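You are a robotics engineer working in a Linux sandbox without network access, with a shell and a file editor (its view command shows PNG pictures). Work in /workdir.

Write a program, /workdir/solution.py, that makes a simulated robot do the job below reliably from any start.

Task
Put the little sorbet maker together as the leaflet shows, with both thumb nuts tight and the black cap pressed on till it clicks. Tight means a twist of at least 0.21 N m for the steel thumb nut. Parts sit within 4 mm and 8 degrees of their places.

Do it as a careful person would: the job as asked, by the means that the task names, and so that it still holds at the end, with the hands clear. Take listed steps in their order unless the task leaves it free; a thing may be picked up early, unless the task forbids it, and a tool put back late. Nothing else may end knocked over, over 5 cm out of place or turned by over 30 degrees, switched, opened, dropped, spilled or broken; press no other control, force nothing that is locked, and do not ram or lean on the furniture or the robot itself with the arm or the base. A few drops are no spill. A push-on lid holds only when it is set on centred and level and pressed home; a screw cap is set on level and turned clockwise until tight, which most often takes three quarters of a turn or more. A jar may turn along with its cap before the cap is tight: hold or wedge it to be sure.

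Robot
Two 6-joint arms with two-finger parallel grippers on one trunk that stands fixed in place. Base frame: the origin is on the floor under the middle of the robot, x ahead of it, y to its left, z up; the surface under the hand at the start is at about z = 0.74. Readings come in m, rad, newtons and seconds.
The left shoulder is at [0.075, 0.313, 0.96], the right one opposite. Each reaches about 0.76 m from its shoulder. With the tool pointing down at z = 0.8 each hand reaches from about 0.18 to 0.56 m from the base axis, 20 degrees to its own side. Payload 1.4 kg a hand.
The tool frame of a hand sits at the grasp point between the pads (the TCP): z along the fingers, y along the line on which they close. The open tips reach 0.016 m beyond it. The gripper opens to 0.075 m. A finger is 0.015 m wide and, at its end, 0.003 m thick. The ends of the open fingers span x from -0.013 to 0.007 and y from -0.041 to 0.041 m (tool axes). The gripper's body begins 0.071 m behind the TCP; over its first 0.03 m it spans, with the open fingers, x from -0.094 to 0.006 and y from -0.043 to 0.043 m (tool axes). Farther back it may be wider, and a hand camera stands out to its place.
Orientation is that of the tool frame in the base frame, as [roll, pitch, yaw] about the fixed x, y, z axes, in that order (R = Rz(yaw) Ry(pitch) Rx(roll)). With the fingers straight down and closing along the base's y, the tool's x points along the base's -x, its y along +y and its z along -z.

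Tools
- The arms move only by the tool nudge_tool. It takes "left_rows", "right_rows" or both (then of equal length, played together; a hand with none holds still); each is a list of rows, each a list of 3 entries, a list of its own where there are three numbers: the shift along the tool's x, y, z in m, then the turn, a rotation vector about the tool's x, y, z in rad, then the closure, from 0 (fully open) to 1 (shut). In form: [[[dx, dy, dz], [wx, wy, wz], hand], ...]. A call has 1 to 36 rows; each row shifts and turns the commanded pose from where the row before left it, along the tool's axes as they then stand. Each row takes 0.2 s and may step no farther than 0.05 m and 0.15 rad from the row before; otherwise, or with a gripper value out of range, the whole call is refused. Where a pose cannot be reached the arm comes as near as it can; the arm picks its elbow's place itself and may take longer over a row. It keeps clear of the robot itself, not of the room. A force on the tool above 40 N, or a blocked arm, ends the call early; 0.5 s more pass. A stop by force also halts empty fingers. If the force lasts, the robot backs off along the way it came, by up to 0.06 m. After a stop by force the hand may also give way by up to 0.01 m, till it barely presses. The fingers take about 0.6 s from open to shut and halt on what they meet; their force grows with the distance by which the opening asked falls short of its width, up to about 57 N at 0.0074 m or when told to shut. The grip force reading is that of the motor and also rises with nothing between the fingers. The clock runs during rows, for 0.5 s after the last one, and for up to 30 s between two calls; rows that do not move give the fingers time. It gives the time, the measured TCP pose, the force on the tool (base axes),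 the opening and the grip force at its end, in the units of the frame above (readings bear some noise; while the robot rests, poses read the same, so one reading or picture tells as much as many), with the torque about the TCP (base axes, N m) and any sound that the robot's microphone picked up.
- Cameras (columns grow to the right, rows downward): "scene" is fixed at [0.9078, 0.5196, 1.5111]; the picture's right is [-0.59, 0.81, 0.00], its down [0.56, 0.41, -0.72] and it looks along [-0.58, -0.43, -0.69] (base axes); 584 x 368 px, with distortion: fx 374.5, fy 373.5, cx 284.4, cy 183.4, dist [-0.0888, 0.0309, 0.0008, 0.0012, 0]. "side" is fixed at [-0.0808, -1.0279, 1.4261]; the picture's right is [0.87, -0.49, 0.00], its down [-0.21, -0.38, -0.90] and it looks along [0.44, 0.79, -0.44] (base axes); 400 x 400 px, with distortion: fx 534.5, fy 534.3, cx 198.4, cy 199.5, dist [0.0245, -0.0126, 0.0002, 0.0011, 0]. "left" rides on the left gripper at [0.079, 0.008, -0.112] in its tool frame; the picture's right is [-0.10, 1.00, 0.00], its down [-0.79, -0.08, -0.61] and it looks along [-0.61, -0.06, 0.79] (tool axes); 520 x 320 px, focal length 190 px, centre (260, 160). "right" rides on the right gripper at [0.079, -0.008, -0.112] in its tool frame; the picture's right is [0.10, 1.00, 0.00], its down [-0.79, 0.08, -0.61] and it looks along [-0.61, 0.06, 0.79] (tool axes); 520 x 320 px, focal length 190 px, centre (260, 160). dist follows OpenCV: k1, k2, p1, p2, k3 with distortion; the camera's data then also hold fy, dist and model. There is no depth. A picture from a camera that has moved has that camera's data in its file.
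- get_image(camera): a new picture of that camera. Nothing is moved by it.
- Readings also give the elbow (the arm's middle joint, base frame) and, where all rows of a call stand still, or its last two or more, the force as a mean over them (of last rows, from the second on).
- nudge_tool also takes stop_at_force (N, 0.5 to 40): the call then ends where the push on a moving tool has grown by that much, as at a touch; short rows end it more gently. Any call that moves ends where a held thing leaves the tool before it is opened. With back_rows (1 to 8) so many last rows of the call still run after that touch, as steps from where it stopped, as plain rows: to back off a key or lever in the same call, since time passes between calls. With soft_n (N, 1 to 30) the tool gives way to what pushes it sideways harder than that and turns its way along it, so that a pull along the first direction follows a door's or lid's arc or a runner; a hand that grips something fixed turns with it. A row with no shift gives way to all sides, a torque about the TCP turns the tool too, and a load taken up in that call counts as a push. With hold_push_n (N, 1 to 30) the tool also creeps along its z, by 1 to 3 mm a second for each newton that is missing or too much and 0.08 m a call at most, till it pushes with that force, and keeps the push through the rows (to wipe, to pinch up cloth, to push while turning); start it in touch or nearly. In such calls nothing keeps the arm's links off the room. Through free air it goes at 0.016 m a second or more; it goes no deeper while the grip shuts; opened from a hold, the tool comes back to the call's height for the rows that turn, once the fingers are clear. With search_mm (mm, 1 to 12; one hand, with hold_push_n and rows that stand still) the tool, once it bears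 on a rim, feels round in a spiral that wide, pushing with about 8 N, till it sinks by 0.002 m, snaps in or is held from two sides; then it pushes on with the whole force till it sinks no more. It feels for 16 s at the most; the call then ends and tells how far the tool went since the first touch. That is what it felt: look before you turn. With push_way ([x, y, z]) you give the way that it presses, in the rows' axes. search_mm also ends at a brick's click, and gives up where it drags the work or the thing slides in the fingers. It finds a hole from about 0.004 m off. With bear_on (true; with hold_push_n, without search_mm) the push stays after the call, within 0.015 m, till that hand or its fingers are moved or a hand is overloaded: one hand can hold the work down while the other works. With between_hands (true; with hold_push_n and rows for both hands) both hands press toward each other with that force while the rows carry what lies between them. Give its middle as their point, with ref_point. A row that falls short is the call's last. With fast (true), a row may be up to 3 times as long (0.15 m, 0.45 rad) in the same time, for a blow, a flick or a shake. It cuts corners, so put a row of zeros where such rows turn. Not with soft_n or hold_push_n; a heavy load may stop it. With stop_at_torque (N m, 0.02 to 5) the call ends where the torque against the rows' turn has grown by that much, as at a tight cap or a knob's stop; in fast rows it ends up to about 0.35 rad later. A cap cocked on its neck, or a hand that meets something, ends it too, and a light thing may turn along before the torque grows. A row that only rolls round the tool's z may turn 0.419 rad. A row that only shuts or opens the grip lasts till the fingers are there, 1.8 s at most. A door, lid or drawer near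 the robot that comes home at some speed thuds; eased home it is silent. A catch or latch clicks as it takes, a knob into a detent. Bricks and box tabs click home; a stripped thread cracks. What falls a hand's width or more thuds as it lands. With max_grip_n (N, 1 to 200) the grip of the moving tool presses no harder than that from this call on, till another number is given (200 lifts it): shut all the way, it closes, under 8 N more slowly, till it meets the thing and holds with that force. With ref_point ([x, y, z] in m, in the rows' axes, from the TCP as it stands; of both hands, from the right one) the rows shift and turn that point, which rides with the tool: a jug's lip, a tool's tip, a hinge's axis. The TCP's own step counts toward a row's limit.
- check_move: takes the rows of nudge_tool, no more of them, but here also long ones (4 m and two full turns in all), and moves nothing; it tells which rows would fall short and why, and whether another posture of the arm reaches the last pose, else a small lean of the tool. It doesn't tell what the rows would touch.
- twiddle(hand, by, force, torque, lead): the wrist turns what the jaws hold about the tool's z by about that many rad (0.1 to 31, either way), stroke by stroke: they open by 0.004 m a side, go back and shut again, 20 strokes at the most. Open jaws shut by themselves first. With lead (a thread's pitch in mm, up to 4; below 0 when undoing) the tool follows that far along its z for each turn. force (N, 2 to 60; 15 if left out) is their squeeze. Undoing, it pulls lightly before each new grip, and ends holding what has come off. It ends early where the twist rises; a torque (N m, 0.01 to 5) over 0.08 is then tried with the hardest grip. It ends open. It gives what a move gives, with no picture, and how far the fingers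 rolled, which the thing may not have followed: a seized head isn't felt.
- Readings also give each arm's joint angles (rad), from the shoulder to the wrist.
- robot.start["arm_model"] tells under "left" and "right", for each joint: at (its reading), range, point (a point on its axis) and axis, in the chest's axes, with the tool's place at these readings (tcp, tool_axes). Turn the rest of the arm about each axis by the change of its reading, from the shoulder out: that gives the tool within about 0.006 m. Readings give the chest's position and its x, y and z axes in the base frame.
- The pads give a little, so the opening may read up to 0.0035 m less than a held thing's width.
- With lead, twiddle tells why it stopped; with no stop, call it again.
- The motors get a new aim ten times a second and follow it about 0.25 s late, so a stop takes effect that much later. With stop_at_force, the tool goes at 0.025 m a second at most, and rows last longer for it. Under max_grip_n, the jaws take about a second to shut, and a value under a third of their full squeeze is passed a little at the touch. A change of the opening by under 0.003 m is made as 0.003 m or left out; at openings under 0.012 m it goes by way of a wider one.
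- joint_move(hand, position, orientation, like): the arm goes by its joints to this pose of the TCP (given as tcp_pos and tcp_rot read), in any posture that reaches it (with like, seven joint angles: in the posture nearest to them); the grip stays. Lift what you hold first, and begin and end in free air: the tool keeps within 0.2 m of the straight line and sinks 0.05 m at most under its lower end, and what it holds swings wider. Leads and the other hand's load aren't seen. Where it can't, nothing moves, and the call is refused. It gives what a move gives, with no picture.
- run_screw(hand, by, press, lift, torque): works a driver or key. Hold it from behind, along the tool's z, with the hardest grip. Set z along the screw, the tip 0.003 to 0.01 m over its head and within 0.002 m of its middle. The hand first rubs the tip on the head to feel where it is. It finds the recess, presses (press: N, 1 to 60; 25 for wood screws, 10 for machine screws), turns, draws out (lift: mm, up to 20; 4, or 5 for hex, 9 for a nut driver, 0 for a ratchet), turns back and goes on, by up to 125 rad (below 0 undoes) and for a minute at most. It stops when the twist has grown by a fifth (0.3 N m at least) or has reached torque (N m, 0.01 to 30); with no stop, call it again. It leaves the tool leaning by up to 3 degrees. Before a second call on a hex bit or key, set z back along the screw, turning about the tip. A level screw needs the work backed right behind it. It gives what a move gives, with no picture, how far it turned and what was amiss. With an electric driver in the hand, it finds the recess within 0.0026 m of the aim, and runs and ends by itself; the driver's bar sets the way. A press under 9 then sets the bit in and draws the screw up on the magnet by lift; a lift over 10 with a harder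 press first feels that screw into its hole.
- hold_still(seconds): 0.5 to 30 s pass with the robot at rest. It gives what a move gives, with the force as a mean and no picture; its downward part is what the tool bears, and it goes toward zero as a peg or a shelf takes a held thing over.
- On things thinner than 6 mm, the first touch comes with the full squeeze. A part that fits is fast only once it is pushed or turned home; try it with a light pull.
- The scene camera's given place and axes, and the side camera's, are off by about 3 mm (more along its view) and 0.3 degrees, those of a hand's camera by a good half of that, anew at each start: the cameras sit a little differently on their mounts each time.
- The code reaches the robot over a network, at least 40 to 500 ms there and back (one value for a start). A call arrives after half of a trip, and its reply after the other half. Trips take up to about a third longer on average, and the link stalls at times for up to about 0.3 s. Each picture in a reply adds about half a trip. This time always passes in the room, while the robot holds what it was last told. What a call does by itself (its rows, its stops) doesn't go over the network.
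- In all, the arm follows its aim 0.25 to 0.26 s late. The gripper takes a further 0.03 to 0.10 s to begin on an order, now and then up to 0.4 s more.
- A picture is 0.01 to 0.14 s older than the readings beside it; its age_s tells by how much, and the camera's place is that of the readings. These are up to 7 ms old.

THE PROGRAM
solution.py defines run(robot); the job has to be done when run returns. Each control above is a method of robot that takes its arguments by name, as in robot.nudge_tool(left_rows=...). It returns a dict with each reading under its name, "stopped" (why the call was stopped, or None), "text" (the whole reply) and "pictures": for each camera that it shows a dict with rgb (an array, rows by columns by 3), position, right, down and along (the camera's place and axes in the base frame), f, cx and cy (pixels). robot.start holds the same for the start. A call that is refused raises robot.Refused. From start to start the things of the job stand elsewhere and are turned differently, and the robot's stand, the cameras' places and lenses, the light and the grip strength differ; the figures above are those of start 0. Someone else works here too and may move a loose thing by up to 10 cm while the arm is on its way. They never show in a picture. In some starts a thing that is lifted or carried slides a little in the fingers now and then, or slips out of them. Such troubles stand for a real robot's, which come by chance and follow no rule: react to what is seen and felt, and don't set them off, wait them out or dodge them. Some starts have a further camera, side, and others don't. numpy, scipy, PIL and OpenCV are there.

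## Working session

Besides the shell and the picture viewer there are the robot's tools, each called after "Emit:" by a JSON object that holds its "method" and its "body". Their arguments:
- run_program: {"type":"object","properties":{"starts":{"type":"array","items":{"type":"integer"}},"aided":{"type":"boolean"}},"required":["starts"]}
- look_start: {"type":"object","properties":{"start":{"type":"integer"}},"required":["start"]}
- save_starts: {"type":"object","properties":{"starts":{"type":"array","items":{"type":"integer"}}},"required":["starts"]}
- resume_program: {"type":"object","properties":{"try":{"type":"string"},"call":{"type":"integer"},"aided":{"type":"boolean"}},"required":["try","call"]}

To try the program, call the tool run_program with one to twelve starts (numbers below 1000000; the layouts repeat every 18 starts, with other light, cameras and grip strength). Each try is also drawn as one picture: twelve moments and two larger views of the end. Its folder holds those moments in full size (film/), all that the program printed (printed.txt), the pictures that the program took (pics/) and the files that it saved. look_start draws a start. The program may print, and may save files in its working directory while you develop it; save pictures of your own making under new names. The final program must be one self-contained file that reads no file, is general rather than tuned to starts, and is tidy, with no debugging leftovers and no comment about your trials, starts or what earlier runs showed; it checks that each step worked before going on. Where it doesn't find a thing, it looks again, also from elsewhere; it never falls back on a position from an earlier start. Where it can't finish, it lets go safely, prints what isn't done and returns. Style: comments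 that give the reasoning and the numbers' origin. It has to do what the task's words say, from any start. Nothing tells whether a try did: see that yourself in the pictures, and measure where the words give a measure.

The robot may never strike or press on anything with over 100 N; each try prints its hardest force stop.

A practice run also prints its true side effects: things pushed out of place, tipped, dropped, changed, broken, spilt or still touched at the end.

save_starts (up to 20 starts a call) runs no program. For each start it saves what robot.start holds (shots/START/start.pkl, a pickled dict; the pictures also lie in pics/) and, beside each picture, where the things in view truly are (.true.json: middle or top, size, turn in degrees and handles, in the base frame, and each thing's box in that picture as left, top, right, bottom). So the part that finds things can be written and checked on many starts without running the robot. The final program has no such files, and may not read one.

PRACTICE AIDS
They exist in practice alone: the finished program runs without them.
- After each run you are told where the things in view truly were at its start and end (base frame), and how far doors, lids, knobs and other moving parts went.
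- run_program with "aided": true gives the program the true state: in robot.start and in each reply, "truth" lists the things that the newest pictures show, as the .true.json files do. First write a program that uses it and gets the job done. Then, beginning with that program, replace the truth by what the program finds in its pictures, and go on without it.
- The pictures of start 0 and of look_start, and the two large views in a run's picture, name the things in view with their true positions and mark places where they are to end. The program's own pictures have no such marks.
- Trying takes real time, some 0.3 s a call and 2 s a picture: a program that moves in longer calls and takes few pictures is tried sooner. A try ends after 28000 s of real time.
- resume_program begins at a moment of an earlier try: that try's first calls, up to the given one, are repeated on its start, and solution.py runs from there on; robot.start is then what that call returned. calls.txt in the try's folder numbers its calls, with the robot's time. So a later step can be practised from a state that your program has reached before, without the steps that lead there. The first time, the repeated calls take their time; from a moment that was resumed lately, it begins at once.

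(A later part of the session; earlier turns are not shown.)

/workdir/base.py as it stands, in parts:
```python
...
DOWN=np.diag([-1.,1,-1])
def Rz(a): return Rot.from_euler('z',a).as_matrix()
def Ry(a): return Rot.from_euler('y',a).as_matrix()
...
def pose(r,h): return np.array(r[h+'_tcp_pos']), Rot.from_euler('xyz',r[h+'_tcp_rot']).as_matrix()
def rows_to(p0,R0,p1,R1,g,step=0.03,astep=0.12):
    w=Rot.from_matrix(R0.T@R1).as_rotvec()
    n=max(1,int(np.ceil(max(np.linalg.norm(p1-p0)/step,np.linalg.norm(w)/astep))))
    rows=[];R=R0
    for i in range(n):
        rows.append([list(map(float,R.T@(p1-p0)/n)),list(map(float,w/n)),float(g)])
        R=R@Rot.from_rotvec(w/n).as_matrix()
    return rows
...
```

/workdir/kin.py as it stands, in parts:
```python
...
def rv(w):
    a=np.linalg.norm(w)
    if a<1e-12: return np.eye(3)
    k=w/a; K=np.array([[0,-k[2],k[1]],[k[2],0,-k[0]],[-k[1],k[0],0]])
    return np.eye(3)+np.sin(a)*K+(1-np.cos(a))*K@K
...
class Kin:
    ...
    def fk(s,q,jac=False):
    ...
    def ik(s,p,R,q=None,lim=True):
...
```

```bash
cd /workdir; head -c 7000 runs/004_start0/printed.txt | cut -c1-900
```

```text
['Refused', 'start']
left hand would fall short: row 13 (row 13: the arm would meet the robot's body; short by 0.024 m and 0.052 rad; no clear posture reaches the last pose from here; it does with the tool turned by [-0.14, 0.192, -0.122] rad about the base axes) {'stopped': None, 'left hand would fall short': "row 13 (row 13: the arm would meet the robot's body; short by 0.024 m and 0.052 rad; no clear posture reaches the last pose from here; it does with the tool turned by [-0.14, 0.192, -0.122] rad about the base axes)"}
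right hand would fall short: row 3, 4, 5, 6, 7 (row 3: joint 4 at its end (1 is at the shoulder); short by 0.028 m and 0.0 rad; no clear posture reaches the last pose from here; it does with the tool turned by [0.192, -0.192, 0.0] rad about the base axes) {'stopped': None, 'right hand would fall short': 'row 3, 4, 5, 6, 7 (row 3: joint 4 at its end (1 is at the shoulder); short by 0.028 m and 0.0 rad; no clear posture reaches the last pose from here; it does with the tool turned by [0.192, -0.192, 0.0] rad about the base axes)'}
every row is in reach {'stopped': None, 'every row is in reach': ''}
{'stopped': None, 't': 1.6} [0.3639, 0.3031, 0.9056] [3.136, 0.026, 3.138]
0 [361. 300. 900.] [363.  301.7 903.6] [3.136, 0.017, 3.137] [-0.3, -0.7, 0.6] 2.5
0 [362. 300. 900.] [362.7 301.4 902.7] [3.137, 0.012, 3.136] [-0.9, 0.3, 1.1] 3.3
0 [363. 300. 900.] [362.2 301.3 902.2] [3.137, 0.009, 3.137] [-3.1, 0.0, -1.7] 4.1
0 [364. 300. 900.] [363.  301.3 901.2] [3.136, 0.005, 3.136] [0.5, 0.3, -0.2] 4.9
0 [365. 300. 900.] [363.4 301.5 900.9] [3.136, 0.005, 3.136] [-4.5, 0.2, -0.2] 5.8
0 [366. 300. 900.] [364.3 301.9 900.6] [3.136, 0.005, 3.136] [-5.2, 0.2, -1.3] 6.6
0 [367. 300. 900.] [365.4 301.3 900.1] [3.136, 0.005, 3.136] [-3.7, 0.3, -1.2] 7.4
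0 [368. 300. 900.] [366.6 301.4 899.7] [3.136, 0.003, 3.136] [-4.3, 1.5, -0.5] 8.2
0 [367. 300. 900.] [367.3 301.2 900.6] [3.136, 0.005, 3.136] [-2.5, 0.2, 0.0] 9.0
0 [366. 300. 900.] [367.1 301.  900.8] [3.138, 0.005, 3.138] [-1.0, 0.2, 0.0] 9.8
0 [365. 300. 900.] [367.3 301.2 900.7] [3.138, 0.005, 3.138] [2.4, 0.0, 0.3] 10.8
0 [364. 300. 900.] [366.1 301.4 899.9] [3.138, 0.002, 3.138] [2.0, 0.7, 0.7] 11.6
0 [363. 300. 900.] [364.2 301.2 898.8] [3.138, -0.003, 3.138] [4.5, 0.3, 0.0] 12.5
0 [362. 300. 900.] [363.3 301.2 898.1] [3.138, -0.007, 3.138] [4.3, -0.1, 1.4] 13.3
0 [361. 300. 900.] [361.6 301.2 898.1] [3.138, -0.009, 3.138] [3.8, 0.5, 0.6] 14.1
0 [360. 300. 900.] [360.3 301.7 898.1] [3.138, -0.011, 3.14] [7.4, 0.0, 1.1] 14.9
0 [359. 300. 900.] [358.7 301.  897.8] [3.138, -0.011, 3.138] [4.4, -0.4, 1.1] 15.8
0 [358. 300. 900.] [358.2 301.9 898.1] [3.138, -0.009, 3.14] [6.5, -0.2, 0.3] 16.6
0 [357. 300. 900.] [358.  301.2 898. ] [3.138, -0.011, 3.138] [2.8, 0.3, -0.4] 17.4
0 [356. 300. 900.] [356.6 301.1 898.5] [3.138, -0.009, 3.138] [3.8, -0.1, 0.7] 18.2
1 [356. 301. 900.] [356.6 301.1 898.5] [3.138, -0.009, 3.138] [4.0, -0.3, 0.4] 19.0
1 [356. 302. 900.] [356.9 301.9 898.2] [3.138, -0.007, 3.14] [2.2, 0.7, 0.7] 19.9
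1 [356. 303. 900.] [356.8 302.4 897.7] [3.138, -0.007, 3.141] [3.6, -0.6, 1.2] 20.7
1 [356. 304. 900.] [356.7 302.6 897.6] [3.138, -0.007, 3.141] [4.7, -1.4, 1.0] 21.5
1 [356. 305. 900.] [356.5 303.8 897.5] [3.138, -0.009, 3.141] [4.5, -0.5, 0.1] 22.3
1 [356. 306. 900.] [356.2 304.8 897.6] [3.138, -0.009, -3.14] [3.5, 0.0, -0.5] 23.1
1 [356. 307. 900.] [356.2 304.9 897.5] [3.138, -0.009, -3.142] [2.5, -1.5, 0.7] 24.0
1 [356. 308. 900.] [356.2 306.4 897.7] [3.138, -0.009, -3.142] [2.4, -0.8, -0.2] 24.8
1 [356. 307. 900.] [356.2 306.4 897.7] [3.138, -0.009, -3.142] [2.6, -0.7, -0.1] 25.6
1 [356. 306. 900.] [356.4 306.3 898. ] [3.138, -0.007, -3.142] [5.5, -0.8, 0.5] 26.4
1 [356. 305. 900.] [356.3 305.5 897.8] [3.138, -0.007, -3.142] [4.3, -0.4, 0.3] 27.2
1 [356. 304. 900.] [356.1 304.7 897.9] [3.138, -0.007, 3.14] [2.7, 0.3, -1.0] 28.1
1 [356. 303. 900.] [356.  304.3 898. ] [3.138, -0.009, 3.138] [3.5, -0.1, -0.7] 28.9
1 [356. 302. 900.] [356.3 303.8 897.9] [3.138, -0.007, 3.14] [3.5, 1.0, -0.5] 29.7
1 [356. 301. 900.] [356.2 303.7 897.9] [3.138, -0.007, 3.138] [1.1, 1.3, 0.9] 30.5
1 [356. 300. 900.] [356.2 302.  898.1] [3.138, -0.007, 3.138] [1.6, 0.8, -0.6] 31.3
1 [356. 299. 900.] [356.2 302.  898.1] [3.138, -0.007, 3.138] [2.8, 1.6, -0.5] 32.2
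1 [356. 298. 900.] [356.2 300.4 897.7] [3.138, -0.007, 3.138] [2.6, 0.9, -0.4] 33.0
1 [356. 297. 900.] [356.1 299.  898. ] [3.138, -0.007, 3.138] [1.8, 2.0, -0.8] 33.8
1 [356. 296. 900.] [356.1 299.  898. ] [3.138, -0.007, 3.138] [2.3, 0.4, -0.6] 34.6
2 [356. 296. 901.] [356.3 297.8 898.1] [3.138, -0.007, 3.138] [2.7, 0.7, -1.6] 35.5
2 [356. 296. 902.] [356.  297.7 898.2] [3.138, -0.009, 3.138] [1.2, 0.5, -1.3] 36.3
2 [356. 296. 903.] [355.3 297.8 898.7] [3.138, -0.011, 3.138] [1.7, 0.9, -1.9] 37.1
2 [356. 296. 904.] [353.9 297.7 898.8] [3.138, -0.016, 3.138] [0.6, 0.8, -2.1] 37.9
2 [356. 296. 905.] [353.9 297.7 899.2] [3.138, -0.016, 3.138] [-0.1, 0.9, -2.7] 38.7
2 [356. 296. 906.] [353.9 297.7 900.4] [3.138, -0.016, 3.138] [2.1, 0.3, -0.8] 39.5
2 [356. 296. 907.] [353.7 297.7 900.6] [3.138, -0.017, 3.136] [0.2, 0.8, -1.8] 40.4
2 [356. 296. 908.] [353.9 297.8 902.5] [3.138, -0.017, 3.138] [-0.9, 0.5, -2.2] 41.2
2 [356. 296. 907.] [354.1 297.6 902.6] [3.138, -0.016, 3.138] [0.1, 0.6, -1.4] 42.0
2 [356. 296. 906.] [354.2 297.5 902.5] [3.138, -0.016, 3.138] [1.5, 0.5, -1.4] 42.8
2 [356. 296. 905.] [354.4 297.5 902.5] [3.138, -0.014, 3.138] [0.4, 1.1, -1.1] 43.6
2 [356. 296. 904.] [355.6 297.2 902. ] [3.138, -0.009, 3.138] [3.4, 1.4, 0.6] 44.5
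2 [356. 296. 903.] [356.6 297.  902. ] [3.138, -0.005, 3.138] [2.0, 0.1, 0.6] 45.3
2 [356. 296. 902.] [356.8 297.1 901.9] [3.138, -0.005, 3.138] [2.9, 0.5, 0.3] 46.1
2 [356. 296. 901.] [357.2 297.  901.3] [3.138, -0.002, 3.138] [2.7, -0.2, 1.0] 47.0
2 [356. 296. 900.] [356.8 297.  900.1] [3.138, -0.003, 3.138] [1.0, 1.0, 0.9] 47.8
2 [356. 296. 899.] [356.9 297.2 899.1] [3.138, -0.002, 3.138] [-0.3, -0.2, 0.2] 48.6
2 [356. 296. 898.] [356.5 296.9 898.6] [3.138, -0.002, 3.138] [3.3, 0.8, 1.5] 49.5
2 [356. 296. 897.] [356.5 297.  898.3] [3.138, 0.0, 3.138] [2.2, 0.9, 0.5] 50.3
2 [356. 296. 896.] [357.5 296.8 897.2] [3.138, 0.003, 3.138] [0.8, 0.1, 0.9] 51.1
left go [0.3  0.27 0.79] err [2.9 1.1 3.9] [-0.0235 -0.8021 -0.0235] F [1.1, 0.9, 2.3] None [] 52.7
{'stopped': "stopped in row 6 (left hand): the force on the tool changed by as much as was asked; the commanded pose now lies on the row's line, as far along as the tool got", 't': 55.4, "left joints allow a turn about the tool's z of": [2.269, -2.094], 'stopped in row 6 (left hand)': "the force on the tool changed by as much as was asked; the commanded pose now lies on the row's line, as far along as the tool got"} [0.3035, 0.2717, 0.756] [0.3, 0.0, 2.0]
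{'stopped': None, 't': 56.2, "left joints allow a turn about the tool's z of": [2.269, -2.094]} [0.3039, 0.2719, 0.7556] [3.14, 0.012, -3.14] [0.1, -0.2, 4.1] 0.0
{'stopped': None, 't': 57.1, "left joints allow a turn a
```

```bash
cd /workdir
(cat base.py; tail -n +4 kin.py) > solution.py; cat >> solution.py <<'E'
def run(robot):
    rng=np.random.default_rng(1)
    log=[]
    K={h:Kin(robot.start,h) for h in('left','right')}
    def jm(h,p,R):
        return robot.joint_move(hand=h,position=list(map(float,p)),orientation=list(map(float,Rot.from_matrix(R).as_euler('xyz'))))
    def rec(h,r,cmd):
        im=robot.get_image(camera=h)
        log.append(dict(h=h,cmd=cmd,r={k:v for k,v in r.items() if k not in('truth','pictures','text')},pic=im['pictures'][h]))
    park={'left':np.array([0.25,0.5,1.01]),'right':np.array([0.25,-0.5,1.01])}
    for h in park:
        p,R=pose(robot.start,h)
        if p[2]<1: robot.nudge_tool(**{h+'_rows':rows_to(p,R,np.array([p[0]-0.07,p[1],1.0]),R,0)})
        jm(h,park[h],DOWN)
    for h,sg in(('left',1),('right',-1)):
        k=K[h]; n=0; cur=(park[h],DOWN); q=k.ik(*cur)[0]
        while n<26:
            p=np.array([rng.uniform(0.28,0.55),sg*rng.uniform(-0.1,0.45),rng.uniform(1.0,1.1)])
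            az=np.arctan2(p[1]-sg*0.3,p[0]-0.06)
            R=Rz(az+rng.uniform(-0.9,0.9))@Ry(-rng.uniform(0,0.9))@Rz(rng.uniform(-0.7,0.7))@DOWN
            q1,e=k.ik(p,R,np.array([-sg*az,0.5,1.4,0.8,1.57,0]),lim=False)
            if e>1e-4 or (q1<k.rng[:,0]+0.1).any() or (q1>k.rng[:,1]-0.1).any() or q1[2]<0.6: continue
            m=int(np.abs(q1-q).max()/0.06)+2
            path=[k.fk(q+(q1-q)*i/m) for i in range(1,m+1)]
            if min(a[0][2] for a in path)<0.985 or m>36: continue
            rows=[];c=cur
            for a in path: rows+=rows_to(*c,*a,0,0.045,0.14); c=a
            if len(rows)>36 or 'every' not in robot.check_move(**{h+'_rows':rows})['text']: continue
            r=robot.nudge_tool(**{h+'_rows':rows}); cur=c; q=q1; n+=1
            rec(h,r,(q1,)+cur)
        jm(h,park[h],DOWN)
    st={k:v for k,v in robot.start.items()}
    pickle.dump((st,log),open('log.pkl','wb'))
E
```

```text
(no output)
```

Emit:
{"method": "run_program", "body": {"starts": [0,1,9,16], "aided": true}}

```text
start 0: the program ran to its end; ended at 238 s after 160 calls; force stops 0; side effects: none; picture: runs/005_start0/film.png
truly, at the start (base frame, m): little sorbet pail middle [0.402, -0.028, 0.838], turned 167.0 degrees; little cream can middle [0.459, -0.221, 0.807], turned -76.0 degrees; little dasher middle [0.48, -0.342, 0.838], turned 96.0 degrees; can lid middle [0.323, -0.235, 0.753], turned 81.0 degrees; iron bridge middle [0.518, 0.274, 0.766], turned -90.0 degrees; little crank middle [0.394, 0.426, 0.769], turned -178.0 degrees; steel thumb nut middle [0.444, 0.323, 0.757], turned 94.0 degrees; steel thumb nut middle [0.345, 0.334, 0.752], turned -86.0 degrees; shaft cap middle [0.309, 0.197, 0.75], turned 62.0 degrees; brass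 column middle [0.368, 0.495, 0.79], turned -90.0 degrees; roof knob middle [0.368, 0.54, 0.763], turned -90.0 degrees; feeder flower middle [0.368, 0.58, 0.763], turned -90.0 degrees; feeder flower middle [0.368, 0.625, 0.763], turned -90.0 degrees; feeder flower middle [0.368, 0.67, 0.763], turned -90.0 degrees; feeder flower middle [0.368, 0.715, 0.763], turned -90.0 degrees; feeder roof middle [0.488, 0.533, 0.757], turned -90.0 degrees
truly, at the end (base frame, m): little sorbet pail middle [0.402, -0.028, 0.838], turned 167.0 degrees; little cream can middle [0.459, -0.221, 0.807], turned -76.0 degrees; little dasher middle [0.48, -0.342, 0.838], turned 96.0 degrees; can lid middle [0.323, -0.235, 0.753], turned 81.0 degrees; iron bridge middle [0.518, 0.274, 0.766], turned -90.0 degrees; little crank middle [0.394, 0.426, 0.769], turned -178.0 degrees; steel thumb nut middle [0.444, 0.323, 0.757], turned 94.0 degrees; steel thumb nut middle [0.345, 0.334, 0.752], turned -86.0 degrees; shaft cap middle [0.309, 0.197, 0.75], turned 62.0 degrees; brass column middle [0.368, 0.495, 0.79], turned -90.0 degrees; roof knob middle [0.368, 0.54, 0.763], turned -90.0 degrees; feeder flower middle [0.368, 0.58, 0.763], turned -90.0 degrees; feeder flower middle [0.368, 0.625, 0.763], turned -90.0 degrees; feeder flower middle [0.368, 0.67, 0.763], turned -90.0 degrees; feeder flower middle [0.368, 0.715, 0.763], turned -90.0 degrees; feeder roof middle [0.488, 0.533, 0.757], turned -90.0 degrees

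start 1: the program ran to its end; ended at 284 s after 160 calls; force stops 0; side effects: none; picture: runs/005_start1/film.png
truly, at the start (base frame, m): little sorbet pail middle [0.484, -0.027, 0.838], turned -6.0 degrees; little cream can middle [0.568, -0.229, 0.807], turned -98.0 degrees; little dasher middle [0.448, -0.298, 0.838], turned -99.0 degrees; can lid middle [0.436, -0.186, 0.753], turned -89.0 degrees; iron bridge middle [0.565, 0.277, 0.766], turned -90.0 degrees; little crank middle [0.374, 0.142, 0.769], turned -40.0 degrees; steel thumb nut middle [0.353, 0.234, 0.749], turned 141.0 degrees; steel thumb nut middle [0.473, 0.279, 0.757], turned -106.0 degrees; shaft cap middle [0.476, 0.205, 0.758], turned -140.0 degrees; brass column middle [0.418, 0.495, 0.79], turned -90.0 degrees
truly, at the end (base frame, m): little sorbet pail middle [0.484, -0.027, 0.838], turned -6.0 degrees; little cream can middle [0.568, -0.229, 0.807], turned -98.0 degrees; little dasher middle [0.448, -0.298, 0.838], turned -99.0 degrees; can lid middle [0.436, -0.186, 0.753], turned -89.0 degrees; iron bridge middle [0.565, 0.277, 0.766], turned -90.0 degrees; little crank middle [0.374, 0.142, 0.769], turned -40.0 degrees; steel thumb nut middle [0.353, 0.234, 0.749], turned 141.0 degrees; steel thumb nut middle [0.473, 0.279, 0.757], turned -106.0 degrees; shaft cap middle [0.476, 0.205, 0.758], turned -140.0 degrees; brass column middle [0.418, 0.495, 0.79], turned -90.0 degrees; roof knob middle [0.418, 0.54, 0.763], turned -90.0 degrees; feeder flower middle [0.418, 0.58, 0.763], turned -90.0 degrees; feeder flower middle [0.418, 0.625, 0.763], turned -90.0 degrees; feeder flower middle [0.418, 0.67, 0.763], turned -90.0 degrees; feeder flower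 middle [0.418, 0.715, 0.763], turned -90.0 degrees; feeder roof middle [0.538, 0.533, 0.757], turned -90.0 degrees

start 9: the program ran to its end; ended at 234 s after 160 calls; force stops 0; side effects: none; picture: runs/005_start9/film.png
truly, at the start (base frame, m): little sorbet pail middle [0.322, -0.036, 0.838], turned 160.0 degrees; little cream can middle [0.446, -0.223, 0.807], turned -105.0 degrees; little dasher middle [0.339, -0.375, 0.838], turned -116.0 degrees; can lid middle [0.308, -0.221, 0.753], turned -98.0 degrees; iron bridge middle [0.465, 0.227, 0.766], turned -90.0 degrees; little crank middle [0.383, 0.176, 0.777], turned -27.0 degrees; steel thumb nut middle [0.387, 0.384, 0.749], turned 82.0 degrees; steel thumb nut middle [0.272, 0.243, 0.749], turned -100.0 degrees; shaft cap middle [0.499, 0.027, 0.75], turned -119.0 degrees; brass column middle [0.318, 0.445, 0.79], turned -90.0 degrees; sorbet maker leaflet middle [0.629, 0.167, 0.873], turned -90.0 degrees; roof knob middle [0.318, 0.49, 0.763], turned -90.0 degrees; feeder flower middle [0.318, 0.53, 0.763], turned -90.0 degrees; feeder roof middle [0.438, 0.483, 0.757], turned -90.0 degrees
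truly, at the end (base frame, m): little sorbet pail middle [0.322, -0.036, 0.838], turned 160.0 degrees; little cream can middle [0.446, -0.223, 0.807], turned -105.0 degrees; little dasher middle [0.339, -0.375, 0.838], turned -116.0 degrees; can lid middle [0.308, -0.221, 0.753], turned -98.0 degrees; iron bridge middle [0.465, 0.227, 0.766], turned -90.0 degrees; little crank middle [0.383, 0.176, 0.777], turned -27.0 degrees; steel thumb nut middle [0.387, 0.384, 0.749], turned 82.0 degrees; steel thumb nut middle [0.272, 0.243, 0.749], turned -100.0 degrees; shaft cap middle [0.499, 0.027, 0.75], turned -119.0 degrees; brass column middle [0.318, 0.445, 0.79], turned -90.0 degrees; feeder flower middle [0.318, 0.53, 0.763], turned -90.0 degrees; roof knob middle [0.318, 0.49, 0.763], turned -90.0 degrees; feeder flower middle [0.318, 0.575, 0.763], turned -90.0 degrees; feeder flower middle [0.318, 0.62, 0.763], turned -90.0 degrees; feeder flower middle [0.318, 0.665, 0.763], turned -90.0 degrees; feeder roof middle [0.438, 0.483, 0.757], turned -90.0 degrees

start 16: the program ran to its end; ended at 234 s after 160 calls; force stops 0; side effects: none; picture: runs/005_start16/film.png
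truly, at the start (base frame, m): little sorbet pail middle [0.418, -0.176, 0.838], turned -83.0 degrees; little cream can middle [0.407, -0.384, 0.807], turned 172.0 degrees; little dasher middle [0.273, -0.444, 0.838], turned 137.0 degrees; can lid middle [0.254, -0.159, 0.753], turned -170.0 degrees; iron bridge middle [0.474, 0.122, 0.766], turned -92.0 degrees; little crank middle [0.271, -0.026, 0.769], turned -48.0 degrees; steel thumb nut middle [0.354, 0.055, 0.757], turned -145.0 degrees; steel thumb nut middle [0.259, 0.134, 0.749], turned 142.0 degrees; shaft cap middle [0.294, 0.215, 0.754], turned -35.0 degrees; brass column middle [0.318, 0.345, 0.79], turned -90.0 degrees; sorbet maker leaflet middle [0.629, 0.067, 0.873], turned -90.0 degrees; jalousie leaflet middle [0.631, -0.357, 0.873], turned 90.0 degrees; roof knob middle [0.318, 0.39, 0.763], turned -90.0 degrees
truly, at the end (base frame, m): little sorbet pail middle [0.418, -0.176, 0.838], turned -83.0 degrees; little cream can middle [0.407, -0.384, 0.807], turned 172.0 degrees; little dasher middle [0.273, -0.444, 0.838], turned 137.0 degrees; can lid middle [0.254, -0.159, 0.753], turned -170.0 degrees; iron bridge middle [0.474, 0.122, 0.766], turned -92.0 degrees; little crank middle [0.271, -0.026, 0.769], turned -48.0 degrees; steel thumb nut middle [0.354, 0.055, 0.757], turned -145.0 degrees; steel thumb nut middle [0.259, 0.134, 0.749], turned 142.0 degrees; shaft cap middle [0.294, 0.215, 0.754], turned -35.0 degrees; feeder flower middle [0.318, 0.52, 0.763], turned -90.0 degrees; feeder flower middle [0.318, 0.475, 0.763], turned -90.0 degrees; feeder flower middle [0.318, 0.565, 0.763], turned -90.0 degrees; feeder flower middle [0.318, 0.43, 0.763], turned -90.0 degrees; roof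 knob middle [0.318, 0.39, 0.763], turned -90.0 degrees; brass column middle [0.318, 0.345, 0.79], turned -90.0 degrees; feeder cover middle [0.445, 0.55, 0.75], turned -90.0 degrees
```

```bash
cd /workdir; python3 - <<'E'
import pickle,numpy as np,cv2
for h in ('left','right'):
    ims=[]
    for s in (0,1,9,16):
        st,log=pickle.load(open(f'runs/005_start{s}/log.pkl','rb'))
        ims.append(np.array([l['pic']['rgb'] for l in log if l['h']==h]).astype(np.float32))
    a=np.median(ims[0],0); b=np.median(ims[2],0)
    cv2.imwrite(f'tmp/med_{h}.png',cv2.resize(np.hstack([a,b])[...,::-1].astype(np.uint8),None,fx=1.5,fy=1.5))
cv2.imwrite('tmp/a.png',np.vstack([cv2.imread('tmp/med_left.png'),cv2.imread('tmp/med_right.png')]))
for s in (0,1,9,16):
    st,log=pickle.load(open(f'runs/005_start{s}/log.pkl','rb'))
    from base import *
    for h in ('left','right'):
        o=[]
        for l in log:
            if l['h']!=h: continue
            p,R=pose(l['r'],h); c=l['pic']; C=np.array([c['right'],c['down'],c['along']]).T
            o.append(np.r_[R.T@(c['position']-p)*1000,np.degrees(Rot.from_matrix(R.T@C).as_euler('xyz'))])
        print(s,h,np.mean(o,0),np.std(o,0),c['f'],c.keys() if s==0 else '')
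E
```

```text
0 left [  78.9085    7.4288 -111.5053  -37.7869   -0.0404   95.5753] [0.351  0.3311 0.2688 0.0637 0.0604 0.0456] 189.9 dict_keys(['position', 'right', 'down', 'along', 'f', 'cx', 'cy', 'age_s', 'rgb'])
0 right [  79.6563   -6.9284 -112.7252  -37.7396   -0.0685   84.3929] [0.5656 0.6127 0.306  0.0756 0.0665 0.0608] 189.9 dict_keys(['position', 'right', 'down', 'along', 'f', 'cx', 'cy', 'age_s', 'rgb'])
1 left [  79.7063    7.3266 -111.7726  -37.8242   -0.0121   95.5244] [0.4651 0.5622 0.27   0.0917 0.0814 0.1011] 189.9 
1 right [  78.1764   -7.0552 -112.005   -37.7778   -0.047    84.3095] [0.6143 0.5631 0.3342 0.0618 0.064  0.0527] 189.9 
9 left [  79.7003    7.5428 -111.9367  -37.7547    0.0176   95.6205] [0.2612 0.4316 0.2689 0.0609 0.0531 0.0582] 189.9 
9 right [  78.0923   -7.3667 -111.951   -37.7718    0.04     84.402 ] [0.4578 0.6692 0.335  0.0543 0.052  0.0708] 189.9 
16 left [  79.4192    7.2522 -111.7759  -37.6902   -0.0166   95.5701] [0.2938 0.2675 0.3963 0.0503 0.0529 0.0501] 189.9 
16 right [  78.7717   -6.8377 -112.2371  -37.687     0.0258   84.4012] [0.6408 0.3642 0.4107 0.0435 0.0588 0.0468] 189.9 
```

View /workdir/tmp/a.png

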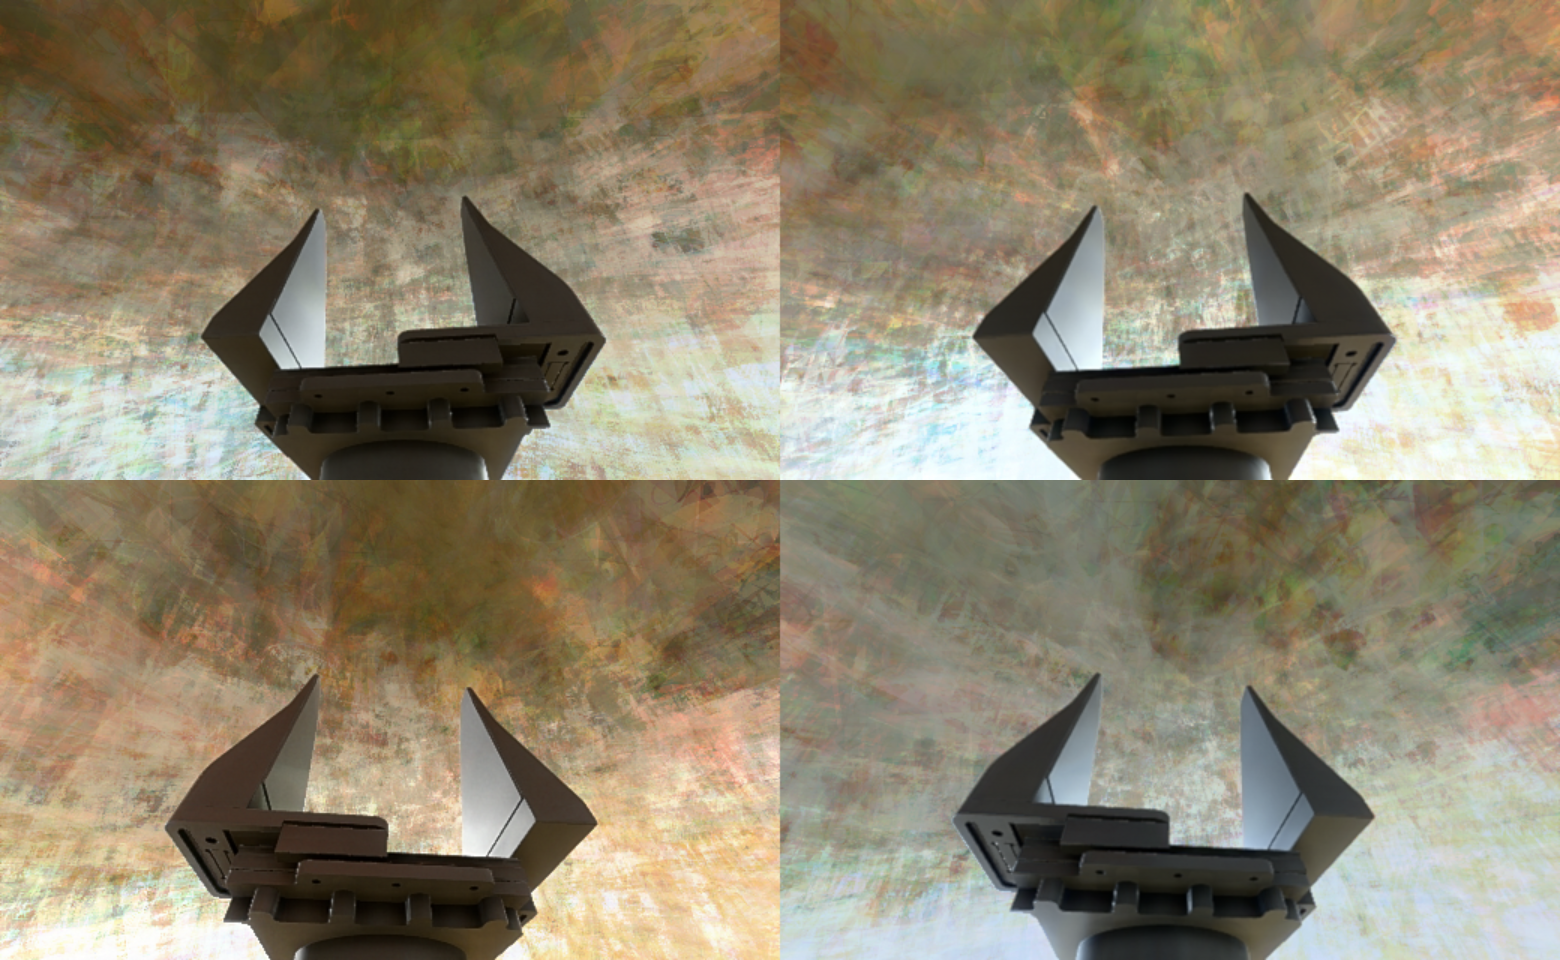

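```bash
cd /workdir; cat > ba0.py <<'E'
import pickle,sys,numpy as np,cv2,time
from kin import *
import scipy.sparse as sp
from scipy.sparse.linalg import spsolve
def camR(c): 
    R=np.array([c['right'],c['down'],c['along']]).T; u,_,v=np.linalg.svd(R); return u@v
def mask(h):
    m=np.full((320,520),255,np.uint8)
    poly=np.array([[205,120],[226,120],[226,212],[298,212],[298,120],[322,120],[412,220],[405,275],[375,320],[160,320],[112,240],[104,215]])
    cv2.fillPoly(m,[poly],0); return m
sift=cv2.SIFT_create(1500,contrastThreshold=0.02)
def feats(c,h):
    g=cv2.cvtColor(c['rgb'],cv2.COLOR_RGB2GRAY)
    k,d=sift.detectAndCompute(g,mask(h) if h in('left','right') else None)
    d=np.sqrt(d/d.sum(1,keepdims=True))
    uv=np.array([a.pt for a in k])-0.25   # OpenCV's SIFT bias
    x=(uv+OFF-[c['cx'],c['cy']])/[c['f'],c.get('fy',c['f'])]
    if 'dist' in c: x=cv2.undistortPoints(x[:,None],np.eye(3),c['dist'])[:,0]
    return x,d.astype(np.float32)
OFF=0.5
def hom(x): return np.c_[x,np.ones(len(x))]
def skew(v): return np.array([[0,-v[2],v[1]],[v[2],0,-v[0]],[-v[1],v[0],0]])
def match(F,P,C,i,j,gate):
    a=hom(F[i][0])@C[i].T;b=hom(F[j][0])@C[j].T
    a/=np.linalg.norm(a,axis=1)[:,None];b/=np.linalg.norm(b,axis=1)[:,None]
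    t=P[j]-P[i];t/=np.linalg.norm(t)
    n=np.cross(t,a);n/=np.linalg.norm(n,axis=1)[:,None]
    ok=(np.abs(n@b.T)<gate)&((a@t)[:,None]-(b@t)[None]>-gate)&(a@b.T>0.5)
    D=np.where(ok,2-2*F[i][1]@F[j][1].T,4)
    k=D.argmin(1);d1=D[np.arange(len(k)),k];back=D.argmin(0)
    D[np.arange(len(k)),k]=4;d2=D.min(1)
    g=(d1<0.64*d2)&(d1<0.22)&(back[k]==np.arange(len(k)))
    return np.where(g)[0],k[g]
def tracks(F,M):
    off=np.cumsum([0]+[len(f[0]) for f in F]);E=np.vstack([np.c_[a+off[i],b+off[j]] for (i,j),(a,b) in M.items()])
    from scipy.sparse.csgraph import connected_components
    n,lab=connected_components(sp.coo_matrix((np.ones(len(E)),(E[:,0],E[:,1])),shape=(off[-1],)*2),directed=False)
    cam=np.repeat(np.arange(len(F)),np.diff(off));x=np.vstack([f[0] for f in F])
    cnt=np.bincount(lab);u=np.bincount(np.unique(lab*1000+cam)//1000,minlength=n)
    g=(cnt[lab]>=3)&(u[lab]==cnt[lab])
    _,pid=np.unique(lab[g],return_inverse=True)
    return cam[g],pid,x[g]
def triang(cam,pid,x,P,C):
    d=np.einsum('nij,nj->ni',C[cam],hom(x));d/=np.linalg.norm(d,axis=1)[:,None]
    A=np.eye(3)-d[:,:,None]*d[:,None];n=pid.max()+1
    H=np.zeros((n,3,3));b=np.zeros((n,3));np.add.at(H,pid,A);np.add.at(b,pid,np.einsum('nij,nj->ni',A,P[cam]))
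    return np.linalg.solve(H+1e-7*np.eye(3),b[...,None])[...,0]
def ba(cam,pid,x,P,C,P0,C0,sp_,sr,f,it=15):
    X=triang(cam,pid,x,P,C)
    z=np.einsum('nji,nj->ni',C[cam],X[pid]-P[cam])[:,2]
    bad=np.zeros(len(X),bool);bad[pid[(z<0.08)|(z>15)]]=True
    g=~bad[pid];cam=cam[g];x=x[g];u,pid=np.unique(pid[g],return_inverse=True);X=X[u]
    P=P.copy();C=C.copy();nc=len(P);N=len(cam)
    for k in range(it):
        v=X[pid]-P[cam];y=np.einsum('nji,nj->ni',C[cam],v);r=(y[:,:2]/y[:,2:]-x)*f[cam,None]
        s=max(0.4,3*0.7**k);w=1/(1+(r**2).sum(1)/s**2)/0.3**2*(y[:,2]>0.05)
        D=np.zeros((N,2,3));D[:,0,0]=D[:,1,1]=1/y[:,2];D[:,:,2]=-y[:,:2]/y[:,2:]**2;D*=f[cam,None,None]
        Jx=np.einsum('nak,njk->naj',D,C[cam]);Jc=np.concatenate([-Jx,np.cross(Jx,v[:,None])],2)
        Hp=np.zeros((len(X),3,3));np.add.at(Hp,pid,np.einsum('n,nai,naj->nij',w,Jx,Jx));Hp+=np.eye(3)*3
        gp=np.zeros((len(X),3));np.add.at(gp,pid,np.einsum('n,nai,na->ni',w,Jx,r))
        Hc=np.zeros((nc,6,6));np.add.at(Hc,cam,np.einsum('n,nai,naj->nij',w,Jc,Jc))
        gc=np.zeros((nc,6));np.add.at(gc,cam,np.einsum('n,nai,na->ni',w,Jc,r))
        W=np.einsum('n,nai,naj->nij',w,Jc,Jx)
        Ws=sp.coo_matrix((W.ravel(),(np.broadcast_to(cam[:,None,None]*6+np.arange(6)[:,None],W.shape).ravel(),np.broadcast_to(pid[:,None,None]*3+np.arange(3),W.shape).ravel())),shape=(nc*6,len(X)*3)).tocsr()
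        Hi=sp.bsr_matrix((np.linalg.inv(Hp),np.arange(len(X)),np.arange(len(X)+1)))
        from scipy.linalg import block_diag
        S=block_diag(*Hc)-(Ws@Hi@Ws.T).toarray();b=gc.ravel()-Ws@(Hi@gp.ravel())
        e=np.c_[P-P0,Rot.from_matrix(C@C0.transpose(0,2,1)).as_rotvec()];pw=np.c_[np.outer(sp_**-2,[1]*3),np.outer(sr**-2,[1]*3)]
        d=-np.linalg.solve(S+np.diag(pw.ravel()),b+(pw*e).ravel())
        X-=(Hi@(gp.ravel()+Ws.T@d)).reshape(-1,3);d=d.reshape(-1,6)
        P+=d[:,:3];C=Rot.from_rotvec(d[:,3:]).as_matrix()@C
    print('obs',N,'pts',len(X),'med',np.median(np.linalg.norm(r,axis=1)))
    return P,C,X,S,cam,pid,r
if __name__=='__main__':
  for s in sys.argv[1:]:
    st,log=pickle.load(open(f'runs/005_start{s}/log.pkl','rb'))
    pics=[(l['h'],l['pic']) for l in log]+[(c,st['pictures'][c]) for c in('scene','side')]
    t=time.time();F=[feats(c,h) for h,c in pics];print(time.time()-t,np.mean([len(f[0]) for f in F]))
    P0=np.array([c['position'] for h,c in pics]);C0=np.array([camR(c) for h,c in pics]);f=np.array([c['f'] for h,c in pics])
    hand=np.array([h in('left','right') for h,c in pics]);sp_=np.where(hand,0.01,0.003);sr=np.where(hand,0.06,0.005)
    P,C=P0,C0
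    for gate in(0.12,0.012):
        M={}
        for i in range(len(F)):
            for j in range(i):
                if C[i][:,2]@C[j][:,2]<0.5: continue
                a,b=match(F,P,C,i,j,gate)
                if gate>0.05:
                    if len(a)<20: continue
                    E,m=cv2.findEssentialMat(F[i][0][a],F[j][0][b],np.eye(3),cv2.USAC_ACCURATE,0.999,0.8/190)
                    if m is None or m.sum()<15: continue
                    a=a[m[:,0]>0];b=b[m[:,0]>0]
                if len(a)>8: M[i,j]=(a,b)
        cam,pid,x=tracks(F,M);P,C,X,S,cam,pid,r=ba(cam,pid,x,P,C,P0,C0,sp_,sr,f)
    print(time.time()-t,np.bincount(cam))
    pickle.dump((P,C,X,S,P0,C0),open(f'tmp/ba{s}.pkl','wb'))
    for i in list(range(0,52,5))+[52,53]: print(pics[i][0],(P[i]-P0[i])*1000,np.degrees(Rot.from_matrix(C[i]@C0[i].T).as_rotvec()))
E
python3 ba0.py 0
```

```text
1.5209693908691406 813.2407407407408
obs 6123 pts 1293 med 0.24194347320942797
obs 7773 pts 1696 med 0.28478180458406166
11.3051917552948 [ 93 110 194 179 183 218 138 157 199 214 138 150 107  82 230 121 185 231 207 138 170 202  96 162 180 174 132 182 133 144  61 159  77 137 112 196  97  46 166
  95  78 182 174 145 165 127 142 102  98 187  92 182   0 104]
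left [ 9.749  -5.7605  4.6443] [-1.7142  1.5976  3.1829]
left [-1.8596  9.5747 -2.235 ] [0.3739 1.6671 2.121 ]
left [-5.8089 10.0819  0.9414] [0.7151 3.4804 2.6697]
left [4.3337 3.0227 2.6418] [0.3571 1.8117 3.0287]
left [-4.2787 12.424  -0.6012] [1.1337 3.6686 2.7001]
left [ 0.0015 -4.0843 -2.3817] [-2.0739  1.3006  1.7795]
right [-2.2316 -0.5728  0.3324] [1.5047 0.9944 0.0279]
right [ 1.1885 -3.9064  0.3863] [ 0.9247  1.3477 -0.3861]
right [ 3.9347 -8.9666 -0.6062] [0.4964 1.5949 0.4707]
right [ 3.4387 -1.814   0.2558] [1.4318 1.3223 0.1462]
right [ 5.0271 -4.669  -3.6404] [-0.7858  1.6362 -0.5706]
scene [0. 0. 0.] [0. 0. 0.]
side [-2.9727  2.7154 -0.0461] [-0.0513 -0.5367 -0.1034]
```

```bash
cd /workdir; python3 ba0.py 1 9 16 | grep -v '^[lr]'; cat > fit0.py <<'E'
import pickle,sys,numpy as np
from kin import *
def gravt(K,q):
    p,R,Jm,P=K.fk(q,True);A=Jm[3:].T
    com=[(P[1]+P[2])/2,(P[2]+P[3])/2,(P[3]+P[4])/2,(P[4]+P[5])/2,p+R@[-0.04,0,-0.09]];ms=[1.47,0.98,0.47,0.40,0.7]
    t=np.zeros(6)
    for l,(c,m) in enumerate(zip(com,ms)):
        for j in range(l+2): t[j]+=A[j]@np.cross(c-P[j],[0,0,-9.81*m])
    return t
def design(K,l,P0,terms):
    q=np.array(l['r'][l['h']+'_joint angles'])[J];p,R,Jm,P=K.fk(q,True);A=Jm[3:].T
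    Jc=np.vstack([np.cross(A,P0-P).T,A.T]);cols=[];sig=[]
    tau=gravt(K,q);e=l['cmd'][0]-q
    for t in terms:
        if t=='off': cols.append(Jc);sig+=[0.05]*6
        if t=='mount': cols.append(np.block([[R,np.zeros((3,3))],[np.zeros((3,3)),R]]));sig+=[0.002]*3+[0.003]*3
        if t=='grav': cols.append(Jc*tau);sig+=[0.01]*3+[0.05]*3
        if t=='sgng': cols.append(Jc*np.tanh(tau/0.1));sig+=[0.02]*6
        if t=='back': cols.append(Jc*np.tanh(e/0.002));sig+=[0.01]*6
        if t=='lag': cols.append(Jc*e);sig+=[1]*6
        if t=='gain': cols.append(Jc*(q-[0,0.5,1.4,0.8,1.57,0]));sig+=[0.03]*6
        if t=='sin': cols+= [Jc*np.sin(q),Jc*np.cos(q)];sig+=[0.02]*12
        if t=='sin2': cols+= [Jc*np.sin(2*q),Jc*np.cos(2*q)];sig+=[0.02]*12
        if t=='base': cols.append(np.block([[np.eye(3),np.cross(np.eye(3),P0-P[0]).T],[np.zeros((3,3)),np.eye(3)]]));sig+=[0.003]*3+[0.01]*3
        if t=='tcp': cols.append(np.block([[R,np.cross(R.T,P0-p).T],[np.zeros((3,3)),R]]));sig+=[0.005]*3+[0.05]*3
        if t=='geo':
            Rl=np.eye(3)
            for j in range(6):
                cols.append(np.block([[Rl,np.cross(Rl.T,P0-P[j]).T],[np.zeros((3,3)),Rl]]));sig+=[0.002]*3+[0.01]*3
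                Rl=Rl@rv(K.ax[j]*(q[j]-K.q0[j]))
    return np.hstack(cols),np.array(sig)
def fit(s,terms,verbose=False):
    st,log=pickle.load(open(f'runs/005_start{s}/log.pkl','rb'));P,C,X,S,P0,C0=pickle.load(open(f'tmp/ba{s}.pkl','rb'))
    K={h:Kin(st,h) for h in('left','right')}
    e=np.c_[P-P0,Rot.from_matrix(C@C0.transpose(0,2,1)).as_rotvec()].ravel()
    Ds=[design(K[l['h']],l,(P0[i]+P[i])/2,terms) for i,l in enumerate(log)];n=Ds[0][0].shape[1]
    A=np.zeros((len(e),2*n+12))
    for i,l in enumerate(log):
        k=0 if l['h']=='left' else n;A[i*6:i*6+6,k:k+n]=Ds[i][0]
    A[-12:,-12:]=np.eye(12);sig=np.r_[Ds[0][1],Ds[0][1],([0.003]*3+[0.005]*3)*2]
    N=np.diag(np.tile([0.0003]*3+[0.0007]*3,len(P))**2.)
    W=S@np.linalg.inv(np.eye(len(S))+N@S);W=(W+W.T)/2
    th=np.linalg.solve(A.T@W@A+np.diag(sig**-2),A.T@W@e);r=e-A@th
    ev=r@W@r+np.sum((th/sig)**2)+np.linalg.slogdet(np.eye(len(sig))+(A*sig).T@W@(A*sig))[1]
    if verbose:
        print(s);print(np.hstack([th[:n].reshape(-1,6),th[n:2*n].reshape(-1,6)])*1000)
    return r@W@r,ev,(N@W@r).reshape(-1,6)
if __name__=='__main__':
  for terms in ['off mount','off mount tcp','off mount grav','off mount sgng','off mount back','off mount lag','off mount gain','off mount sin','off mount base','off mount geo','off mount geo grav back gain']:
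    print(terms,[np.round(fit(s,terms.split())[:2]) for s in(0,1,9,16)])
E
python3 fit0.py
```

```text
1.5962574481964111 913.1296296296297
obs 7210 pts 1585 med 0.24136225716837603
obs 9145 pts 2035 med 0.2893315665390454
14.507081270217896 [133 161 242 192 192 240 218 176 227 258 168 154 108 111 219 152 174 235 224 168 218 245 160 206 224 211 153 178 176 203  89 216  57 167 156 218 130  32 195
 133  93 166 205 172 196 130 144 145 119 194  91 196   0 175]
scene [0. 0. 0.] [0. 0. 0.]
side [-7.9101 -2.264  -3.7965] [-0.2256 -0.3471  0.5889]
2.062352418899536 1079.611111111111
obs 9327 pts 1949 med 0.2499798040362523
obs 10452 pts 2275 med 0.29029934600734764
16.57833504676819 [ 87 131 247 259 193 266 201 167 253 214 150 180 154 110 280 209 227 243 223 158 229 228 122 183 227 188 237 287 244 242  89 247 101 257 196 234 177  81 207
 183 110 250 300 217 217 172 201 141 163 262 149 253   0 106]
scene [0. 0. 0.] [0. 0. 0.]
side [ 3.2165 -0.3552 -2.0732] [-0.2789 -0.207   0.2373]
1.2778935432434082 681.2037037037037
obs 5652 pts 1137 med 0.2428967798161431
obs 6723 pts 1403 med 0.2848835676853541
6.610495567321777 [ 38 116 194 156 156 177 163 115 209 129 137 115 113  46 227 176 181 233 162 121 183 137  72  79 132 125 111 177 114 116  42 149  66 150 103 151 112  33 129
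 100  89 178 169 103 161 113  98  60  65 141  62 139   6  94]
scene [ 0.259  -0.2947  0.6768] [ 0.0675 -0.0767  0.1138]
side [-0.7948 -1.6207 -1.6818] [-0.0561  0.1084  0.1395]
off mount [array([1899., 2115.]), array([2211., 2550.]), array([1860., 2079.]), array([2580., 2793.])]
off mount tcp [array([1900., 2135.]), array([2211., 2577.]), array([1859., 2103.]), array([2580., 2825.])]
off mount grav [array([1303., 1573.]), array([1603., 2007.]), array([1157., 1440.]), array([1756., 2033.])]
off mount sgng [array([1689., 1927.]), array([1922., 2287.]), array([1581., 1824.]), array([2303., 2541.])]
off mount back [array([1001., 1312.]), array([1263., 1693.]), array([1062., 1377.]), array([1669., 1980.])]
off mount lag [array([1052., 1360.]), array([1291., 1714.]), array([ 987., 1301.]), array([1650., 1959.])]
off mount gain [array([1006., 1310.]), array([1282., 1708.]), array([ 872., 1185.]), array([1469., 1777.])]
off mount sin [array([ 954., 1297.]), array([1225., 1689.]), array([ 831., 1185.]), array([1402., 1750.])]
off mount base [array([1590., 1826.]), array([1828., 2085.]), array([1582., 1816.]), array([2066., 2299.])]
off mount geo [array([1361., 1712.]), array([1585., 1981.]), array([1369., 1724.]), array([1752., 2107.])]
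off mount geo grav back gain [array([310., 863.]), array([341., 949.]), array([328., 891.]), array([ 664., 1226.])]
```

```bash
cd /workdir; python3 - <<'E'
from fit0 import *
for terms in ['off mount back gain','off mount back gain grav','off mount back gain base','off mount back gain geo','off mount back gain grav base','off mount lag gain grav base','off mount back lag gain grav base','off mount back sin grav base','off mount back gain sin2 grav base','off mount back gain grav sgng base','off mount back gain grav geo']:
    print(terms,[np.round(fit(s,terms.split())[:2]) for s in(0,1,9,16)])
for s in(0,1,9,16): fit(s,'off mount back gain grav base'.split(),True)
E
```

```text
off mount back gain [array([494., 891.]), array([ 752., 1272.]), array([463., 870.]), array([1028., 1431.])]
off mount back gain grav [array([465., 902.]), array([ 720., 1283.]), array([423., 872.]), array([ 976., 1421.])]
off mount back gain base [array([368., 782.]), array([452., 894.]), array([392., 811.]), array([ 791., 1205.])]
off mount back gain geo [array([327., 850.]), array([388., 960.]), array([342., 874.]), array([ 708., 1236.])]
off mount back gain grav base [array([353., 802.]), array([402., 883.]), array([357., 816.]), array([ 736., 1191.])]
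off mount lag gain grav base [array([423., 869.]), array([483., 961.]), array([351., 806.]), array([ 758., 1209.])]
off mount back lag gain grav base [array([345., 865.]), array([388., 941.]), array([327., 857.]), array([ 690., 1217.])]
off mount back sin grav base [array([330., 817.]), array([370., 890.]), array([349., 844.]), array([ 720., 1210.])]
off mount back gain sin2 grav base [array([307., 881.]), array([357., 962.]), array([336., 918.]), array([ 688., 1264.])]
off mount back gain grav sgng base [array([339., 806.]), array([379., 877.]), array([349., 824.]), array([ 729., 1202.])]
off mount back gain grav geo [array([310., 863.]), array([341., 949.]), array([328., 891.]), array([ 664., 1226.])]
0
[[  1.4516  -9.8555  -9.2343  65.101    5.6053  62.514   -3.3246   8.0627   5.3352  25.2236 -33.2241   7.0711]
 [  3.0139   0.0016  -3.7345   2.9284  -0.4864  -0.24    -0.2888  -1.8388   0.5166  -0.3302  -0.6845   0.1895]
 [ -2.8768  -0.5444  -0.4785  -0.0634  -0.9779  -0.6494  -2.8264  -0.8056  -0.2348  -0.0447  -0.7734  -0.8445]
 [  0.6245  -3.4999  -0.576   -1.3878  -3.7369   0.0194  -0.9135   8.1549  -3.6695  -4.8611   1.6419   0.2755]
 [  0.       1.1059   0.4777   5.7709   8.0173   5.5621   0.      -0.7581   0.0353   4.223   17.7047  17.7995]
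 [  3.0453   2.5347  -1.0392  -1.3946  -2.3038  -0.0581  -0.8202  -3.2004   0.272    1.2239  -5.3276  -0.133 ]]
1
[[ -4.4053   1.4105   4.0172  62.0429   7.5011 -41.945   -2.0585  -6.3574  -8.8584  -7.5954 -16.852   97.5194]
 [ -1.0745  -1.5161   1.1357   2.5214  -1.606    0.7371  -0.1124  -1.9263   0.0173  -0.8488   0.8956   0.9872]
 [ -3.0456  -0.3982   0.0934  -0.3592  -0.7885  -0.56    -2.9204  -0.6242  -0.1456  -0.1547  -0.7507  -0.855 ]
 [ -0.0381  -5.034    0.3552   1.6882   9.6474   0.134   -0.8358 -16.5259   2.5453   6.4626  -0.4213   0.2569]
 [  0.       1.225   -0.5101   7.5263  37.8437  38.2973   0.       3.0733   1.8278   7.374   16.9789  52.9611]
 [ 11.336    0.911   -0.4675   0.3806 -10.1021   0.1762  -5.3391  -4.1022   0.7002   3.0193 -18.4146  -0.0823]]
9
[[  2.1597 -11.3651  17.9533  -9.1752   2.9836   7.1832  -4.8357  12.5006  -3.2175  22.5217 -17.4407  75.3903]
 [ -0.477   -0.1376  -2.5529  -0.6361  -0.434    0.0195  -0.2486  -2.2228  -1.9445   0.3369   1.0441   0.9324]
 [ -2.1854  -0.5704  -0.071   -0.2638  -0.7596  -0.8115  -2.5347  -0.641   -0.0601  -0.1877  -0.7714  -1.1211]
 [ -1.0418 -14.538   -2.0831  -2.9769 -14.4389   0.1961  -1.5044  -0.7547  -1.184    0.6246   3.2224   0.4124]
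 [  0.       2.4002  -0.4757   1.3741 -11.3328   7.0189   0.       0.7556   0.5979   5.3211  22.5695  90.3982]
 [ -0.744    1.6675   0.7533  -2.1851 -16.6339  -0.0864   2.0816  -3.2419   0.4691  -2.1064 -15.3266  -0.1934]]
16
[[ -5.4919 -22.389   20.2017   1.9818  -4.3606 -45.1877  -4.4759  25.5504 -27.8953  -5.4394 -34.1188  33.646 ]
 [  1.0867  -0.7037   2.7027  -0.0076   0.7345   0.3029  -0.1672   0.6831  -0.7257   0.9282  -2.1241   0.5651]
 [ -2.4246  -0.7641  -0.566   -0.1878  -1.2145  -0.9968  -2.6495  -1.0202  -0.8484  -0.6624  -0.8831  -0.5275]
 [ -0.4587 -23.5144   6.0974   5.8141   6.7906  -0.2986  -2.0667  15.5228  -2.5071  -0.6823  -7.383   -1.6966]
 [  0.       4.3865  -3.8267  11.8726  31.3468   4.6078   0.      -1.3621   5.474    2.8654   2.231   -6.43  ]
 [  0.3623   0.9194  -0.9564   2.0423 -14.7672   0.2197  -0.2867  -4.565    0.0493  -2.2611  -7.3646  -0.179 ]]
```

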